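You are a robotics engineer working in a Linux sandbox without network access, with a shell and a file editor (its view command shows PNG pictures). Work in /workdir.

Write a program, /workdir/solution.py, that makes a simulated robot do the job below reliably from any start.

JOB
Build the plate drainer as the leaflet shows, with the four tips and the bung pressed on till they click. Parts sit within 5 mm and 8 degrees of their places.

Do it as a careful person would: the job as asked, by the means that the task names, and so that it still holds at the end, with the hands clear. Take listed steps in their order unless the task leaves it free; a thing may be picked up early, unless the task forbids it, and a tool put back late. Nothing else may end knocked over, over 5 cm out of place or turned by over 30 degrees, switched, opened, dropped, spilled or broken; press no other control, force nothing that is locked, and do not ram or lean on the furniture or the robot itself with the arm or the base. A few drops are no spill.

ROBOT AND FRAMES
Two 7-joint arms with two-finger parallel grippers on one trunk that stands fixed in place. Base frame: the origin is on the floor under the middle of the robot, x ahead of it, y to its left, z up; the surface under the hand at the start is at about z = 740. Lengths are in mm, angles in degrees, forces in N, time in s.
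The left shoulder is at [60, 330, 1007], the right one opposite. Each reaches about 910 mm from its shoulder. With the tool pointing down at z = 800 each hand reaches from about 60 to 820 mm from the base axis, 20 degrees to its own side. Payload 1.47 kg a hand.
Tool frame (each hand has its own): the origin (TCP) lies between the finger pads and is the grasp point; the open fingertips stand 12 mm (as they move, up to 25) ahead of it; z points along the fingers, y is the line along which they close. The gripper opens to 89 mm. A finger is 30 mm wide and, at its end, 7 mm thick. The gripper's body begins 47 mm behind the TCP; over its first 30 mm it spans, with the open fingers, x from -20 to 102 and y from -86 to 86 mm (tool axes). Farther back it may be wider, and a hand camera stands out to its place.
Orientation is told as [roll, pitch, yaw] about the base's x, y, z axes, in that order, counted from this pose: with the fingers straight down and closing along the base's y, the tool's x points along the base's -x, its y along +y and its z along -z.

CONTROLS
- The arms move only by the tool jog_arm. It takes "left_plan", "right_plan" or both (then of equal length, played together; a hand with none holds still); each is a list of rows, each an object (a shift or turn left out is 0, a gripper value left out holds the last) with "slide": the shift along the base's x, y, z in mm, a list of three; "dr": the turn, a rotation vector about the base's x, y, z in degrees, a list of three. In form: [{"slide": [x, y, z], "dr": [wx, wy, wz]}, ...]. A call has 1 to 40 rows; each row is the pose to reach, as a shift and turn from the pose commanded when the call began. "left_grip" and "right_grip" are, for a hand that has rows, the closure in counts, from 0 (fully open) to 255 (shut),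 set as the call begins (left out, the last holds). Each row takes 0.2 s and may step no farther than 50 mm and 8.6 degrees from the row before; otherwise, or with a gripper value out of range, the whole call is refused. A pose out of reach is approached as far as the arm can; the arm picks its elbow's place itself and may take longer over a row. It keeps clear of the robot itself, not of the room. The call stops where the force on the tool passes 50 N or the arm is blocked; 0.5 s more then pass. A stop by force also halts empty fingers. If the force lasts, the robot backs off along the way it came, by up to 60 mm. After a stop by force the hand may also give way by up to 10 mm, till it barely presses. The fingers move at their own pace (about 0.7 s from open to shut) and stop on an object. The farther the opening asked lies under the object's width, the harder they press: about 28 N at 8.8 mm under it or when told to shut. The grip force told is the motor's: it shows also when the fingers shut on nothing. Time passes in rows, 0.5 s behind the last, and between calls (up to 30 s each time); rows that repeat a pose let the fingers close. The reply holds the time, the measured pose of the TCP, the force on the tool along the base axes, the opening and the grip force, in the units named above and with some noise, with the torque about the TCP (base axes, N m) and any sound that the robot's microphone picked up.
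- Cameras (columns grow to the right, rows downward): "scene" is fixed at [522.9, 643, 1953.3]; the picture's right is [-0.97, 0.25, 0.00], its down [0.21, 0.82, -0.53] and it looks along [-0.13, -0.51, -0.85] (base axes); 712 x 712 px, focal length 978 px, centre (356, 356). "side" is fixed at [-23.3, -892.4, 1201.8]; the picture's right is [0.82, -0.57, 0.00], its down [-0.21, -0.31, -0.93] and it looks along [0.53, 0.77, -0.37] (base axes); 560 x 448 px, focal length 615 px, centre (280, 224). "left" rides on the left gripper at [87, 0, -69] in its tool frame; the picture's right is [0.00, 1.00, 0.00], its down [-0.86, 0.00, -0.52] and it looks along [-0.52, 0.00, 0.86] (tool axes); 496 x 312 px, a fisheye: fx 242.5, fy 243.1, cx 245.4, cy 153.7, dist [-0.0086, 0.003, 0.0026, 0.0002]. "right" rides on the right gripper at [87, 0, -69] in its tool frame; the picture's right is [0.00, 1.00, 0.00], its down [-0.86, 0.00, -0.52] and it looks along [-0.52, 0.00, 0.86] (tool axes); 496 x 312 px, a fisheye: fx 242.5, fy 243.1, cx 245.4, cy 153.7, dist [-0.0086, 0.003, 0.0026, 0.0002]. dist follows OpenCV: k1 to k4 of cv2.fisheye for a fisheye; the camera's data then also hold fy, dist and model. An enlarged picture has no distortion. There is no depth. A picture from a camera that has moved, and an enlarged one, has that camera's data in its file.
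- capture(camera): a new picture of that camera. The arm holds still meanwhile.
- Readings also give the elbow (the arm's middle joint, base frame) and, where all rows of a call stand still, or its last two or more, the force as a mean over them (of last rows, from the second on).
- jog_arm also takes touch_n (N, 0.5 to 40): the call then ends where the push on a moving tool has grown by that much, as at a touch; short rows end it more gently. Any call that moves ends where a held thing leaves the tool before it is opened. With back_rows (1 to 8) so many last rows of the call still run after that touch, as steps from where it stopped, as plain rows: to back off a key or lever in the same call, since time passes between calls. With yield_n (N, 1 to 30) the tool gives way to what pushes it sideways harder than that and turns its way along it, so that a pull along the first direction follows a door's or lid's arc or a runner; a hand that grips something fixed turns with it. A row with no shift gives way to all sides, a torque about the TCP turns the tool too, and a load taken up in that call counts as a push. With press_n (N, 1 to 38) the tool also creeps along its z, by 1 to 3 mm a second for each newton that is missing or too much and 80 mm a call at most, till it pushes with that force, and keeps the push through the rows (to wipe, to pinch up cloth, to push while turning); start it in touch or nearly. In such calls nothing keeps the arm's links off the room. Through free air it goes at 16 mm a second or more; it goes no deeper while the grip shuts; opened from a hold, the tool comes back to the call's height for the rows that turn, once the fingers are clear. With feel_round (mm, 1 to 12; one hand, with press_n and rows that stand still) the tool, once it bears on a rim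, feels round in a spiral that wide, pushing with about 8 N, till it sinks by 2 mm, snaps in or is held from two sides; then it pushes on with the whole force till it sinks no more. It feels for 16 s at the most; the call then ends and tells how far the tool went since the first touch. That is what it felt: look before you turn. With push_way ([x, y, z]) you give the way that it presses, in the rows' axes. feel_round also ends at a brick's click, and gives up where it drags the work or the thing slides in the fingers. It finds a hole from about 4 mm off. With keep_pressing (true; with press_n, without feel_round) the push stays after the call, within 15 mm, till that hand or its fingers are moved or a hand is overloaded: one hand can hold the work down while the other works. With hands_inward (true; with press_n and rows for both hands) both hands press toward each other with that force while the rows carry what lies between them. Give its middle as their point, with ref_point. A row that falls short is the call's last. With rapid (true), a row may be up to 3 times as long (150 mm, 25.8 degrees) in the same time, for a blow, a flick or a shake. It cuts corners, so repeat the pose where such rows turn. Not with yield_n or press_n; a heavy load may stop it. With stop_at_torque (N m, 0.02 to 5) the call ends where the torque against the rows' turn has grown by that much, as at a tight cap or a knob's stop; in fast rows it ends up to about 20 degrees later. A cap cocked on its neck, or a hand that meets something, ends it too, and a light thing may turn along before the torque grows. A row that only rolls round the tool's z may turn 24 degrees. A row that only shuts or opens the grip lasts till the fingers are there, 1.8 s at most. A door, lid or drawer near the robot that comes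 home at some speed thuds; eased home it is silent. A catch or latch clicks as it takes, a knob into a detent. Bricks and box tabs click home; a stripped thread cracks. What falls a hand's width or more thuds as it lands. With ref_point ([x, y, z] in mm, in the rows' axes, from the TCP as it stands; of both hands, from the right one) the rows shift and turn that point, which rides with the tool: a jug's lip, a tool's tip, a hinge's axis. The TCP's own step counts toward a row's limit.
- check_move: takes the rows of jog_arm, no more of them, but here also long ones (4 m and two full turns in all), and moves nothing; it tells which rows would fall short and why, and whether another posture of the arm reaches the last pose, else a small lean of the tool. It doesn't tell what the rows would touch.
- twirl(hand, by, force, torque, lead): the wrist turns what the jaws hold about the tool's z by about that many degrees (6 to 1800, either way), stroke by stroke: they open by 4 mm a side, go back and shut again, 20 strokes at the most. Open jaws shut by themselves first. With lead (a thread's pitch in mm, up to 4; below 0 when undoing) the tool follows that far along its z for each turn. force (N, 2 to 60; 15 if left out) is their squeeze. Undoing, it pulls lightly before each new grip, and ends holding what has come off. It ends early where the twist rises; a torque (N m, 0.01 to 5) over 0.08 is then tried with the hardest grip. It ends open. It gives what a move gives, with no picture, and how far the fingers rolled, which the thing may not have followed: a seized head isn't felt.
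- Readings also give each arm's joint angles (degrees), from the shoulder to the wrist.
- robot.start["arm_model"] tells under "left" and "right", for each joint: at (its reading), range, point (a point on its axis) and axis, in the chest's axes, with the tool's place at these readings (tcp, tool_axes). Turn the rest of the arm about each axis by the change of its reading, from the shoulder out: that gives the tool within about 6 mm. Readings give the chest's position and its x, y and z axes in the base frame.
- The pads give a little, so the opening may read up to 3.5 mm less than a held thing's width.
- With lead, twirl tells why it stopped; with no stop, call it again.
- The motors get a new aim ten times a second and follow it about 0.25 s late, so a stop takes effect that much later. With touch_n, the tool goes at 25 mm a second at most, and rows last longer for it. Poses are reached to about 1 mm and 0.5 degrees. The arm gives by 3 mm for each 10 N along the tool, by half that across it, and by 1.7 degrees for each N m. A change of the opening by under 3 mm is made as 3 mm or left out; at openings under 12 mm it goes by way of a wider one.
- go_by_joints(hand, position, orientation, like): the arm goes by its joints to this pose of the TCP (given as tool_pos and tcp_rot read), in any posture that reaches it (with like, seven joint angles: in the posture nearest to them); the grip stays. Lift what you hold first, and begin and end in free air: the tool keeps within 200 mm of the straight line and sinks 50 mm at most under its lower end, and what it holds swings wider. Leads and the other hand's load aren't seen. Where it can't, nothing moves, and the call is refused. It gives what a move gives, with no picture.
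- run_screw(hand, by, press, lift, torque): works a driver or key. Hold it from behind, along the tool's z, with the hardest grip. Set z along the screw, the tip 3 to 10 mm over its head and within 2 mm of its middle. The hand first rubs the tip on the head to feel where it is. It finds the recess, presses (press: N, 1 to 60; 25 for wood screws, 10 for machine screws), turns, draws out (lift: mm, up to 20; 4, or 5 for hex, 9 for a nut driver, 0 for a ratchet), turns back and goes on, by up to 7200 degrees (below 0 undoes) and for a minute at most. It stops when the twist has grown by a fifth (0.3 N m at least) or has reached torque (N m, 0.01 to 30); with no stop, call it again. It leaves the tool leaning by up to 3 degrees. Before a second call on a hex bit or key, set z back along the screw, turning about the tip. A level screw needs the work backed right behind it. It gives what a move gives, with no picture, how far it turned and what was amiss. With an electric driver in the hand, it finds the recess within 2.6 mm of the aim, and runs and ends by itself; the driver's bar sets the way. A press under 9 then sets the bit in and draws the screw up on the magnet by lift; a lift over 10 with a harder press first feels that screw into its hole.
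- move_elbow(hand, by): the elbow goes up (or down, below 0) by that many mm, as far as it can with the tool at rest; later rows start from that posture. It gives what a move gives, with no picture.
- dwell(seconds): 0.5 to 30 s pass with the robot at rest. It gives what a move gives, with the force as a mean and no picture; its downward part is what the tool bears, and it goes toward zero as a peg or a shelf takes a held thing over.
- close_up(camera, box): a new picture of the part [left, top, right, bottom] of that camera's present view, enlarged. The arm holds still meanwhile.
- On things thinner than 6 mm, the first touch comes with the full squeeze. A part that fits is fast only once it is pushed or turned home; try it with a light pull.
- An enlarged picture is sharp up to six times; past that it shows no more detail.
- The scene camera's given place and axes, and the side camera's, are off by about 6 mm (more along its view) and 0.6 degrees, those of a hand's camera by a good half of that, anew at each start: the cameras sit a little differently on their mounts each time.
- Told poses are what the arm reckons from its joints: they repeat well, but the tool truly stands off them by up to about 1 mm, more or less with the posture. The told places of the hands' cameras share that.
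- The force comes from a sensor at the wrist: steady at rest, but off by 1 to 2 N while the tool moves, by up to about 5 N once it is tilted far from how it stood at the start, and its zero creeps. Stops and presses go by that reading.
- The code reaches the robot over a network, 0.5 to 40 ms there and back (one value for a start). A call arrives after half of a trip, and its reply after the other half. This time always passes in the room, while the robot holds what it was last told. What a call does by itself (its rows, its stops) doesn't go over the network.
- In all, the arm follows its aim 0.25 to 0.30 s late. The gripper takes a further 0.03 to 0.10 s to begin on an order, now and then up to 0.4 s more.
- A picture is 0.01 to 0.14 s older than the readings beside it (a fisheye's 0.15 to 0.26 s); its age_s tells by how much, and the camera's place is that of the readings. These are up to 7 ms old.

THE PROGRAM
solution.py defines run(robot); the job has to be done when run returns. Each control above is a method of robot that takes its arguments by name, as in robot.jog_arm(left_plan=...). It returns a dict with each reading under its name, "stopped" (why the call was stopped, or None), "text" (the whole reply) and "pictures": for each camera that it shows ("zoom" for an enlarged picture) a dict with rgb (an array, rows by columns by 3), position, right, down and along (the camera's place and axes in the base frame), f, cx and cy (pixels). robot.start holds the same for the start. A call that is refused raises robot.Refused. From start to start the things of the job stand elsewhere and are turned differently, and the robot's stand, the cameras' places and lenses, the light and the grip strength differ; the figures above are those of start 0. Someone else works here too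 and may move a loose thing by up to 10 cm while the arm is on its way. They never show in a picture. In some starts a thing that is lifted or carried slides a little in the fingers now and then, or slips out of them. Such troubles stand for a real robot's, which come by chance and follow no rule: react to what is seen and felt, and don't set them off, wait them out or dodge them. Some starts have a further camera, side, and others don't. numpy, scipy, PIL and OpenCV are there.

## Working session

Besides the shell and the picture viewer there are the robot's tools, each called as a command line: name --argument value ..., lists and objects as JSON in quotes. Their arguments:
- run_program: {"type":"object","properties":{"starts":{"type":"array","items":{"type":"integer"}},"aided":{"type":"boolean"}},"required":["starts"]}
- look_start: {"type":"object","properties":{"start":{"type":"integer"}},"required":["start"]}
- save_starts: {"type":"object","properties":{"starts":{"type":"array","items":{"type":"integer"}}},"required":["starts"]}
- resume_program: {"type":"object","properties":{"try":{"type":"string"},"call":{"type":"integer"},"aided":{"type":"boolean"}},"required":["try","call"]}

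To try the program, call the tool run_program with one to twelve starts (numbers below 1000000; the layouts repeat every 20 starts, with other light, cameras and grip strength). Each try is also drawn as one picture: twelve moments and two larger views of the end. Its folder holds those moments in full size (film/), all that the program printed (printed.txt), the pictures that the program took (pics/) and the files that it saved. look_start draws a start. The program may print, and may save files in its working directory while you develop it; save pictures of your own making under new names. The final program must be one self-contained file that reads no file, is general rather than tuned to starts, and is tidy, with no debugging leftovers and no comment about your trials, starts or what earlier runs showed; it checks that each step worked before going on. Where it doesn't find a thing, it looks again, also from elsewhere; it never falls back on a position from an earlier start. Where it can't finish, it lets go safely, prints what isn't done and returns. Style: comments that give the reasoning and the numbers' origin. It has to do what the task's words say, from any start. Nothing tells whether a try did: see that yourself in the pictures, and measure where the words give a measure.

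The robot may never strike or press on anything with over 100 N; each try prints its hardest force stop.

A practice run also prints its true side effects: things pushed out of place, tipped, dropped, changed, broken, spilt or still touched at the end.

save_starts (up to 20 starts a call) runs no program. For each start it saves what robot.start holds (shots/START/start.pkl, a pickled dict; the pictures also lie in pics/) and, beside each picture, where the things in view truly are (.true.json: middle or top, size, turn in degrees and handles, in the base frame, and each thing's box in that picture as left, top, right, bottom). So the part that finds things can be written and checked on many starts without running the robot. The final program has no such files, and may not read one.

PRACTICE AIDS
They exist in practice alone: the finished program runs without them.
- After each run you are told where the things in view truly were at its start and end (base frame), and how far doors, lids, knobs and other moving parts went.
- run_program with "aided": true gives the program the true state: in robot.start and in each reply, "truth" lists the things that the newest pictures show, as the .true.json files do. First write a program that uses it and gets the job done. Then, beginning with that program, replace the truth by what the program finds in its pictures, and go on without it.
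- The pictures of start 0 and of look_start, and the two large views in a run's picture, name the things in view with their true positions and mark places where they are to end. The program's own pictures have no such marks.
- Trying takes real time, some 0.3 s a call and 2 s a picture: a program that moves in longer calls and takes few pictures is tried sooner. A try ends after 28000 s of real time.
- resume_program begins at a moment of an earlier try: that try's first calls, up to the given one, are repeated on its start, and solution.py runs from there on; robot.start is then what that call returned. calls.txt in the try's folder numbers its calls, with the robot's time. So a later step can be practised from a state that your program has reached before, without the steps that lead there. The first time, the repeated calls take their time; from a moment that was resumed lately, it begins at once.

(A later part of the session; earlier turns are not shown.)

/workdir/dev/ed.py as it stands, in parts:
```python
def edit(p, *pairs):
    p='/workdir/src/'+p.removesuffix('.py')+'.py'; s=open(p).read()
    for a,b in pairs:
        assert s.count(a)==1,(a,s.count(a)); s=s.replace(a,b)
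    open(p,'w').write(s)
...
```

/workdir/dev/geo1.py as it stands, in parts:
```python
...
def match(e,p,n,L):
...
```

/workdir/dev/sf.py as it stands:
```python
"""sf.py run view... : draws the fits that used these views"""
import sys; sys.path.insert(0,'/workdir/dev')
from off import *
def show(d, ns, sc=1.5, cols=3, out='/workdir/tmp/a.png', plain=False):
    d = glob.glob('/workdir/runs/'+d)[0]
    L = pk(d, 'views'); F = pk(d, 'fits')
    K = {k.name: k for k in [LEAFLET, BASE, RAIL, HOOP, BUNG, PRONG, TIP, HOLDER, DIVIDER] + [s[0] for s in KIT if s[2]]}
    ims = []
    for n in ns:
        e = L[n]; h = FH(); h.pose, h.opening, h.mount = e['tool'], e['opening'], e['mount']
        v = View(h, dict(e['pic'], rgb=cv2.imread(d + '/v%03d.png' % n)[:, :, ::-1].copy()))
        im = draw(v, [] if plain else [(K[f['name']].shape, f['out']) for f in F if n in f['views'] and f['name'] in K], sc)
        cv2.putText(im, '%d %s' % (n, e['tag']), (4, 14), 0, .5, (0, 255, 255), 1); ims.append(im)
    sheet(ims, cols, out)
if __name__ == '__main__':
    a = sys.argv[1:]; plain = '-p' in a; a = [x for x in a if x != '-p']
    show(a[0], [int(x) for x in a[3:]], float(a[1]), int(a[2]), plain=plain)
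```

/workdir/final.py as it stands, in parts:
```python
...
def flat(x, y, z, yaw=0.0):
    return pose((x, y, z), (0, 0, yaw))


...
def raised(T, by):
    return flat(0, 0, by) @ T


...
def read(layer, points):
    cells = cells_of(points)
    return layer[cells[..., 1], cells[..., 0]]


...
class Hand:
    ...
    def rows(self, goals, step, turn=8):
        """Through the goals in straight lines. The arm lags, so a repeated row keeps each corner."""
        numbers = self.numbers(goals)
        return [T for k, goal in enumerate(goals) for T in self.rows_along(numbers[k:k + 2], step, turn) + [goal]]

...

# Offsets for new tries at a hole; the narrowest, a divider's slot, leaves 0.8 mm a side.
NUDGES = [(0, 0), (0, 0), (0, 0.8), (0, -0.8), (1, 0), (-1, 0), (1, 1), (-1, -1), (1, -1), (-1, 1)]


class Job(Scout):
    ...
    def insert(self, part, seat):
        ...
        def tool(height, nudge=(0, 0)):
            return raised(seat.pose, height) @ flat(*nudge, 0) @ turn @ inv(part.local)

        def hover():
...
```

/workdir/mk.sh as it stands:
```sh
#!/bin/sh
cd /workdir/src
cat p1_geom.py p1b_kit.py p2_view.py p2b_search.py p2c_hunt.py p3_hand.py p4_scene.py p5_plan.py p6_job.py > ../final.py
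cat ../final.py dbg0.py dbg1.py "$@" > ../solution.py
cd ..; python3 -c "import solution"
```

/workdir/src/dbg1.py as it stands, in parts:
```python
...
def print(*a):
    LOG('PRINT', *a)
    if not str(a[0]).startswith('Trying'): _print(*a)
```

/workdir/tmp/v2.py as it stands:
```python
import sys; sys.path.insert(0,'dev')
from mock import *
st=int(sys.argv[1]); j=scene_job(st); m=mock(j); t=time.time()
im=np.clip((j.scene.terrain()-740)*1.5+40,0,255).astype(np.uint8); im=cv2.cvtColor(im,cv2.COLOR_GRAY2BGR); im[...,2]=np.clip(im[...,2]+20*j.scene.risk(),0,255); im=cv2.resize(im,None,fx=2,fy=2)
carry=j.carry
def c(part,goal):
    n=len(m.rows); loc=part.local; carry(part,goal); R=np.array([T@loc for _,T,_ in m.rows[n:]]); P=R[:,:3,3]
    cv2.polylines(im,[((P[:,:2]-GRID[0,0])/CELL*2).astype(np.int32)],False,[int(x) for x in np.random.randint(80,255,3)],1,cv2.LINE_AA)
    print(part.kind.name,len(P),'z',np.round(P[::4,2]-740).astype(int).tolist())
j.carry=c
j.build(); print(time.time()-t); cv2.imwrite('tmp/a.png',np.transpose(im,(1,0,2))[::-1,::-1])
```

```bash
cd /workdir; tac runs/032_start71/log.txt | sed '/== plan divider/q' | tac | sed '/== inspect/q' | grep -v 'look v' | sed 's/ J\[.*\] P\[[^]]*\]//; s/miss \[[^]]*\] //' | cut -c1-130 | grep -v 'fit base' | head -75; sed -n '/^def holder_shape/,/^def [a-z_]*pinch/p' src/p1b_kit.py; grep -n -A14 '^def leaflet_steps' src/p4_scene.py
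```

```text
== plan divider t=715
   snap 21
   plan right cost 5.3 lean 0 at [380.0, -405.0, 744.0] w 4 world lean 0  0.1s
== pick divider t=715
   r t720.1 n21 [392.5, -367.6, 908.8] hd-79 ln0 F [0.8, -0.1, -0.2] op 15.9  
   r t721.2 n3 [379.8, -405.1, 909.0] hd-94 ln0 F [1.0, -0.2, -0.2] op 15.9  
     fit divider stand [147] sup 0.77 n 88 [0.2, 0.1, -0.1, -0.0, 0.0, -0.2]
     fit divider [148] sup 0.96 n 154 [-0.1, -0.0, -0.0, 0.0, 0.0, -0.0]
   r t722.7 n4 [379.9, -404.9, 881.4] hd-94 ln0 F [0.8, -0.2, -0.1] op 15.9  
   r t724.9 n8 [380.3, -404.1, 856.9] hd-94 ln0 F [0.9, -0.2, -0.3] op 15.9 {'touch_n': 4} 
   r t726.0 n2 [380.3, -404.1, 856.9] hd-94 ln0 F [1.0, -0.1, -0.2] op 4.0  
== insert divider t=726
   r t731.2 n21 [315.5, -53.5, 868.1] hd-20 ln0 F [0.5, -0.1, -0.5] op 4.0  
   r t735.9 n21 [500.4, 28.6, 962.6] hd84 ln0 F [1.0, -0.1, -0.5] op 4.0  
   r t736.9 n2 [499.8, 29.7, 962.7] hd84 ln0 F [0.9, 0.0, -0.5] op 4.0  
     fit holder [150, 151] sup 0.87 n 301 [-0.2, 1.3, 0.2, 0.1, -0.1, -0.0]
     fit divider [150, 151] sup 0.95 n 174 [0.8, 0.1, 0.3, -0.2, 0.1, 0.0]
     fit divider [150, 151] sup 0.94 n 176 [1.6, 0.1, -0.4, -0.2, -0.3, 0.0]
   r t738.4 n2 [500.2, 28.2, 959.3] hd85 ln1 F [0.9, 0.0, -0.5] op 4.0  
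   r t739.9 n5 [500.4, 28.7, 950.3] hd85 ln0 F [0.7, -0.9, 2.1] op 4.0 {'touch_n': 3} 
   r t741.1 n25 [500.3, 28.7, 950.4] hd85 ln0 F [0.8, -0.4, 1.0] op 4.0 {'touch_n': 3} ['stopped in row 3 (right hand): the force 
   LOWER touched True left 85.9 of 82.5
   r t742.4 n25 [500.2, 27.6, 950.6] hd84 ln0 F [1.1, 0.0, 0.2] op 4.0 {'touch_n': 6} ['stopped in row 4 (right hand): the force o
   LOWER touched True left 86.1 of 82.5
   r t743.7 n25 [500.5, 28.5, 950.4] hd85 ln0 F [0.6, -0.2, 0.1] op 4.0 {'touch_n': 6} ['stopped in row 4 (right hand): the force 
   LOWER touched True left 85.9 of 82.5
   r t745.2 n5 [500.0, 28.7, 962.0] hd85 ln0 F [0.7, -0.2, -0.7] op 4.0  
   r t746.6 n4 [500.3, 28.1, 962.8] hd85 ln0 F [0.8, -0.1, -0.6] op 4.0  
     fit holder [153, 154] sup 0.86 n 301 [0.1, -0.0, -0.0, 0.1, -0.0, 0.0]
     fit divider [153, 154] sup 0.94 n 188 [0.2, 0.0, 0.1, 0.6, -0.2, 0.0]
     fit divider [153, 154] sup 0.94 n 188 [0.7, 0.0, -0.5, 0.6, -0.4, 0.0]
   r t748.1 n2 [499.9, 27.9, 959.0] hd84 ln1 F [0.8, 0.0, -0.2] op 4.0  
   r t749.7 n5 [500.4, 27.1, 950.7] hd84 ln1 F [0.7, 0.0, 0.3] op 4.0 {'touch_n': 3} ['stopped in row 5 (right hand): the force on
   r t750.7 n25 [499.9, 28.1, 950.5] hd84 ln0 F [0.6, 0.0, -0.2] op 4.0 {'touch_n': 3} ['stopped in row 2 (right hand): the force 
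   LOWER touched True left 86.1 of 82.5
   r t752.0 n25 [500.0, 28.4, 950.4] hd85 ln0 F [0.4, -0.1, 0.3] op 4.0 {'touch_n': 6} ['stopped in row 4 (right hand): the force 
   LOWER touched True left 86.0 of 82.5
   r t753.3 n25 [500.9, 27.4, 950.8] hd84 ln1 F [0.6, 0.1, 0.1] op 4.0 {'touch_n': 6} ['stopped in row 4 (right hand): the force o
   LOWER touched True left 86.4 of 82.5
   r t754.8 n5 [500.6, 27.5, 962.6] hd84 ln1 F [0.7, 0.0, -0.4] op 4.0  
   r t756.1 n4 [499.6, 27.7, 962.7] hd85 ln0 F [0.9, -0.1, -0.5] op 4.0  
     fit holder [156, 157] sup 0.86 n 300 [0.1, 0.6, -0.1, 0.0, -0.0, 0.0]
     fit divider [156, 157] sup 0.95 n 215 [0.0, 0.0, -0.0, 0.3, -0.1, 0.0]
   l t761.5 n21 [343.0, 188.7, 1037.3] hd-133 ln20 F [0.4, 0.8, -0.3] op 88.8  
   l t763.8 n9 [348.1, 70.7, 1040.6] hd165 ln28 F [0.5, 0.3, 0.0] op 88.8  
     fit divider [156, 157, 158] sup 0.89 n 402 [-3.1, -0.0, 0.2, 0.3, 0.6, 0.0]
     fit divider [156, 157] sup 0.95 n 209 [0.9, -0.1, 0.1, -0.0, 0.7, 0.0]
   l t768.9 n21 [335.3, 381.4, 1032.4] hd-32 ln8 F [0.1, 0.2, -0.6] op 88.8  
   l t771.2 n9 [329.7, 499.6, 1030.2] hd30 ln0 F [0.1, -0.4, -0.4] op 88.8  
   r t772.1 n2 [500.5, 30.9, 959.1] hd85 ln1 F [0.7, 0.1, -0.5] op 4.0  
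   r t773.5 n4 [501.2, 30.8, 950.0] hd84 ln1 F [0.8, 0.2, -0.1] op 4.0 {'touch_n': 3} 
   r t774.6 n25 [501.5, 31.3, 949.9] hd85 ln1 F [0.8, 0.0, 0.0] op 4.0 {'touch_n': 3} ['stopped in row 3 (right hand): the force o
   LOWER touched True left 85.1 of 82.5
   r t776.1 n25 [501.3, 30.9, 949.9] hd85 ln1 F [0.7, 0.0, 0.3] op 4.0 {'touch_n': 6} ['stopped in row 5 (right hand): the force o
   LOWER touched True left 85.1 of 82.5
   r t777.5 n25 [501.3, 30.9, 949.9] hd85 ln1 F [0.8, -0.1, 0.4] op 4.0 {'touch_n': 6} ['stopped in row 4 (right hand): the force 
   LOWER touched True left 85.1 of 82.5
   r t779.0 n5 [501.5, 30.6, 961.3] hd85 ln1 F [0.6, 0.1, -0.8] op 4.0  
   r t780.3 n4 [499.9, 31.3, 963.4] hd85 ln1 F [0.7, -0.2, -0.5] op 4.0  
     fit holder [160, 161] sup 0.86 n 299 [0.0, 0.3, 0.0, 0.1, -0.1, 0.0]
     fit divider [160, 161] sup 0.94 n 184 [0.2, 0.2, 0.1, -0.4, -0.1, 0.0]
     fit divider [160, 161] sup 0.95 n 186 [2.8, 0.1, -0.7, -0.4, -1.6, 0.0]
   r t782.0 n2 [499.8, 30.9, 958.9] hd85 ln1 F [0.8, 0.2, -0.6] op 4.0  
   r t783.3 n4 [499.3, 30.0, 950.4] hd85 ln1 F [0.7, 0.3, -0.8] op 4.0 {'touch_n': 3} 
   r t784.5 n25 [499.0, 30.9, 950.2] hd85 ln1 F [0.6, 0.0, -0.1] op 4.0 {'touch_n': 3} ['stopped in row 3 (right hand): the force 
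   LOWER touched True left 85.3 of 82.5
   r t786.0 n25 [499.8, 31.0, 949.9] hd85 ln1 F [0.5, 0.1, 0.4] op 4.0 {'touch_n': 6} ['stopped in row 5 (right hand): the force o
   LOWER touched True left 85.0 of 82.5
   r t787.5 n25 [499.9, 31.3, 949.8] hd85 ln1 F [0.6, 0.2, 0.1] op 4.0 {'touch_n': 6} ['stopped in row 5 (right hand): the force o
   LOWER touched True left 84.9 of 82.5
   r t789.1 n5 [499.1, 30.8, 962.0] hd85 ln1 F [0.6, 0.1, -0.8] op 4.0  
   r t790.4 n4 [499.9, 31.1, 962.6] hd85 ln1 F [0.8, 0.0, -0.5] op 4.0  
     fit holder [163, 164] sup 0.86 n 301 [-0.2, -0.1, 0.0, 0.1, -0.1, 0.0]
     fit divider [163, 164] sup 0.94 n 195 [0.1, -0.0, -0.0, 0.1, -0.2, 0.0]
     fit divider [163, 164] sup 0.95 n 191 [2.8, -0.1, -0.9, 0.1, -1.7, 0.0]
65:def leaflet_steps(base):
66-    """The seats of the leaflet's steps 2 to 8; the base of step 1 stays where it lies."""
67-    def in_base(kind, places, z, depth, yaw=0):
68-        return [Seat(kind, [Seat(BASE, [], [], 0, base)], [flat(x, y, z, yaw)], depth) for x, y in places]
69-
70-    rails, prongs, holder = in_base(RAIL, RAIL_SEATS, FLOOR, 16), in_base(PRONG, SOCKETS, FLOOR, 22), in_base(HOLDER, [POCKET], FLOOR, 12, 90)
71-    return [rails,
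72-            [Seat(HOOP, list(rails), [flat(x, -42, 0, 90), flat(x, 42, 0, 90)], 22) for x in RAIL_HOLES],
73-            in_base(BUNG, [DRAIN], 8.5, 9.5),
74-            prongs,
75-            [Seat(TIP, [prong], [flat(0, 0, 104)], 10) for prong in prongs],
76-            holder,
77-            [Seat(DIVIDER, holder, [flat(x, 0, 4.5, 90)], 82.5) for x in (-15, 15)]]
78-
79-
```

```bash
cd /workdir; tac runs/032_start71/log.txt | sed '/== plan divider/q' | tac | sed '/== inspect/q' | grep -v 'look v' | sed 's/ J\[.*\] P\[[^]]*\]//; s/miss \[[^]]*\] //' | cut -c1-100 | grep -v 'fit base' | tail -n +76 | grep "fit\|LOWER\|n25\|touch_n': 3} $" | awk '/touch_n.: 6/{next} {print}' | head -40; sed -n '/^def holder_shape/,/^def [a-z_]*(/p;/^def divider_shape/,/^def [a-z_]*(/p' src/p1b_kit.py | head -40; python3 dev/sf.py 032_start71 1.0 3 153 154 158
```

```text
   r t793.5 n5 [500.1, 29.5, 950.3] hd85 ln1 F [0.8, 0.2, -0.7] op 4.0 {'touch_n': 3} 
   r t794.5 n25 [500.1, 29.7, 950.2] hd85 ln1 F [0.4, 0.2, 0.1] op 4.0 {'touch_n': 3} ['stopped in r
   LOWER touched True left 85.5 of 82.5
   LOWER touched True left 85.4 of 82.5
   LOWER touched True left 85.4 of 82.5
     fit holder [166, 167] sup 0.86 n 300 [0.2, 0.3, 0.0, -0.1, 0.1, 0.1]
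     fit divider [166, 167] sup 0.94 n 196 [0.1, -0.0, -0.3, -0.0, -0.0, 0.0]
     fit divider [166, 167, 168] sup 0.89 n 411 [-0.1, -0.1, 1.2, 0.0, -0.7, 0.0]
   r t817.3 n4 [500.4, 30.7, 950.0] hd85 ln1 F [0.6, 0.1, -0.5] op 4.0 {'touch_n': 3} 
   r t818.3 n25 [500.3, 30.7, 949.9] hd85 ln1 F [0.4, 0.1, -0.1] op 4.0 {'touch_n': 3} ['stopped in 
   LOWER touched True left 85.3 of 82.5
   LOWER touched True left 85.3 of 82.5
   LOWER touched True left 85.3 of 82.5
     fit holder [170, 171] sup 0.85 n 300 [-0.7, -0.2, 0.1, -0.1, -0.1, -0.1]
     fit divider [170, 171] sup 0.93 n 184 [-0.1, -0.1, -0.2, -0.2, -0.2, 0.0]
     fit divider [170, 171] sup 0.94 n 184 [2.5, -0.1, -1.3, -0.2, -1.7, 0.0]
   r t827.2 n5 [501.3, 28.7, 950.0] hd85 ln0 F [0.5, 0.6, 1.3] op 4.0 {'touch_n': 3} 
   r t828.3 n25 [501.3, 28.7, 950.0] hd85 ln1 F [0.4, 0.3, 0.5] op 4.0 {'touch_n': 3} ['stopped in r
   LOWER touched True left 85.8 of 82.5
   LOWER touched True left 85.7 of 82.5
   LOWER touched True left 85.6 of 82.5
     fit holder [173, 174] sup 0.85 n 302 [0.5, 0.6, 0.1, -0.1, 0.1, 0.1]
     fit divider [173, 174] sup 0.93 n 185 [0.0, 0.0, -0.3, 0.0, -0.0, 0.0]
     fit divider [173, 174] sup 0.94 n 186 [1.6, -0.0, 0.5, -0.0, -1.2, 0.0]
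   r t837.0 n5 [499.2, 30.7, 949.5] hd85 ln0 F [0.6, 0.4, -0.6] op 4.0 {'touch_n': 3} 
   r t842.0 n25 [500.0, 31.5, 867.1] hd85 ln1 F [0.9, 0.4, -0.1] op 4.0 {'touch_n': 3} ['stopped in 
   LOWER touched True left 3.0 of 82.5
     fit divider [175] sup 0.94 n 133 [0.0, -0.5, 0.0, 0.0, 0.0, -0.2]
```

View /workdir/tmp/a.png

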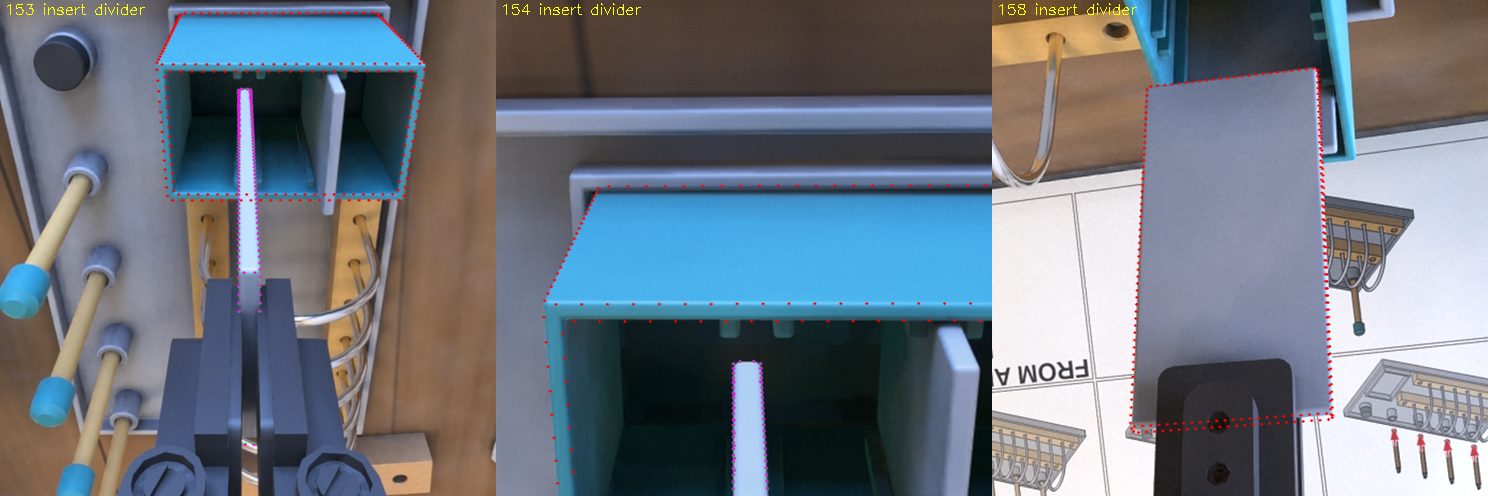

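```bash
cd /workdir; cat > tmp/st2.py <<'E'
import glob,re,collections,numpy as np
C=collections.defaultdict(collections.Counter); rows=[]
for f in sorted(glob.glob('runs/02[4-8]_*/log.txt')+glob.glob('runs/03[12]_*/log.txt')):
    for b in re.split(r'\n(?===)',open(f).read()):
        m=re.match(r'== insert (\w+)',b)
        if not m: continue
        att=re.split(r'fit base \[\d+\] ',b)[1:]
        seq=[]
        for a in att:
            l=re.findall(r'LOWER touched (\w+) left ([-\d.]+) of ([\d.]+)',a)
            if not l: continue
            p=re.findall(r"t[\d.]+ n\d+ \[([-\d.]+), ([-\d.]+), [-\d.]+\] hd(-?\d+).*touch_n",a.split('LOWER')[0])[-1]
            seq.append((float(l[0][1])-float(l[0][2]),float(l[-1][1]),float(p[0]),float(p[1]),np.radians(float(p[2])),'helper' if a.count('look v')>3 and m[1]!='hoop' else ''))
        if not seq: continue
        C[m[1]][len(seq)]+=1
        if len(seq)>1:
            x,y,h=seq[-1][2:5]
            rows.append((m[1],f[5:-8].replace('start',''),' '.join('%+.0f(%.1f,%.1f)%s'%(s[0],(s[2]-x)*np.cos(h)+(s[3]-y)*np.sin(h),-(s[2]-x)*np.sin(h)+(s[3]-y)*np.cos(h),s[5][:1]) for s in seq[:-1]),'end %.1f'%seq[-1][1], 'TROUBLE' if 'TROUBLE' in b else ''))
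for k,v in C.items(): print(k,sorted(v.items()))
for r in sorted(rows): print(*r)
E
python3 tmp/st2.py | cut -c1-200
```

```text
rail [(1, 115), (2, 1)]
hoop [(1, 341), (2, 4), (3, 1)]
bung [(1, 54), (2, 2), (3, 1), (10, 2)]
prong [(1, 230)]
tip [(1, 219), (2, 6), (3, 2)]
holder [(1, 51), (2, 4), (4, 1)]
divider [(1, 101), (2, 8), (8, 1)]
bung 024_29 -1(-0.4,-0.2) -0(-0.2,-0.4) end 8.1 
bung 026_3 +0(-5.1,1.0) -0(-4.7,1.3) -0(-3.8,0.6) -1(-3.4,2.0) -1(-4.0,2.0) -1(-1.9,1.2) -1(-2.7,-0.2) -1(-1.3,2.4) -1(-2.8,1.4) end 8.3 TROUBLE
bung 026_3 +4(-5.9,-1.5) +2(-5.5,-0.7) +2(-3.8,-1.7) +1(-5.2,0.3) +1(-3.9,-1.2) +2(-4.2,0.3) +2(-3.5,-1.9) +1(-3.5,1.2) +1(-2.8,-0.5) end 10.0 TROUBLE
bung 028_33 -1(-0.3,0.1) end 8.8 
bung 031_58 -1(-0.1,-0.1) end 8.4 
divider 024_28 +2(0.5,0.3) end 1.1 
divider 025_13 +2(0.4,-0.3) end 0.7 
divider 031_50 -2(0.8,0.4) end 0.5 
divider 031_54 -2(-0.7,-0.2) end 0.4 
divider 032_59 +2(-0.4,0.7) end 1.2 
divider 032_69 +8(2.1,-0.0) end 3.0 
divider 032_71 +3(-2.8,-0.5) +4(-3.4,-0.2) +3(-0.1,-1.5)h +3(-0.7,0.9) +3(-1.8,-0.3) +3(-0.8,-0.4)h +3(-2.7,-1.5) end 3.0 
divider 032_72 +1(-0.3,-0.1) end 0.3 
divider 032_72 +7(-3.6,-0.5) end -0.7 
holder 024_25 +1(-1.1,0.1) end -0.4 
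holder 024_30 +2(-1.5,0.7) end 0.1 
holder 026_5 +1(0.3,0.2) end 0.2 
holder 026_7 +1(-0.2,1.1) +1(-0.4,1.1) +1(-0.4,1.7)h end -0.9 
holder 031_45 +1(-0.0,-0.1) end -0.2 
hoop 024_22 -1(1.6,1.0) end -1.1 
hoop 024_28 -7(0.9,-1.2) -7(0.7,-1.3) end -1.2 
hoop 028_52 -5(-3.0,-1.1) end -1.0 
hoop 031_36 -7(-0.7,-0.4) end -3.4 
hoop 032_68 -8(-1.8,-0.5) end 6.8 
rail 031_50 +1(-3.5,-0.7) end -0.5 
tip 024_44 -0(-0.8,0.8) -6(-0.0,0.8) end 3.1 TROUBLE
tip 028_103 -1(-0.7,0.2) -1(0.0,0.2) end 9.5 
tip 028_39 -1(0.6,1.2) end 7.5 
tip 028_53 -1(0.5,-0.9) end 6.8 
tip 031_56 -0(-0.6,0.7) end 7.3 
tip 032_62 +0(-0.2,-0.1) end 8.0 
tip 032_66 +0(-0.3,-0.8) end 7.9 
tip 032_72 -1(-0.7,-0.2) end 7.2 
```

```bash
cd /workdir; cat > tmp/edit.py <<'E'
import sys; sys.path.insert(0,'dev'); from ed import *
edit('p6_job',
("""# Offsets for new tries at a hole; the narrowest, a divider's slot, leaves 0.8 mm a side.
NUDGES = [(0, 0), (0, 0), (0, 0.8), (0, -0.8), (1, 0), (-1, 0), (1, 1), (-1, -1), (1, -1), (-1, 1)]
""","""# Offsets for new tries at a hole: along the pads, which a hand's camera tells worst, and across them.
# The narrowest hole, a divider's slot, leaves 1 mm at each end and 0.8 mm at each side.
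NUDGES = [(0, 0), (0, 0), (0, 0), (1.5, 0), (-1.5, 0), (0, 0.8), (0, -0.8), (3, 0), (-3, 0), (0, 0)]
"""),
("""            return raised(seat.pose, height) @ flat(*nudge, 0) @ turn @ inv(part.local)
""","""            T = raised(seat.pose, height) @ turn @ inv(part.local)
            return flat(*nudge[0] * np.cross(T[:3, 1], Z)[:2] + nudge[1] * T[:2, 1], 0) @ T
"""))
E
python3 tmp/edit.py; ./mk.sh; timeout 550 python3 tmp/v2.py 1 2>&1 | tail -2; sed -n '/^def holder_shape/,/^$/p;/^def divider_shape/,/^$/p' src/p1b_kit.py
```

```text
divider 21 z [15, 37, 40, 91, 109, 110]
12.743672609329224
```

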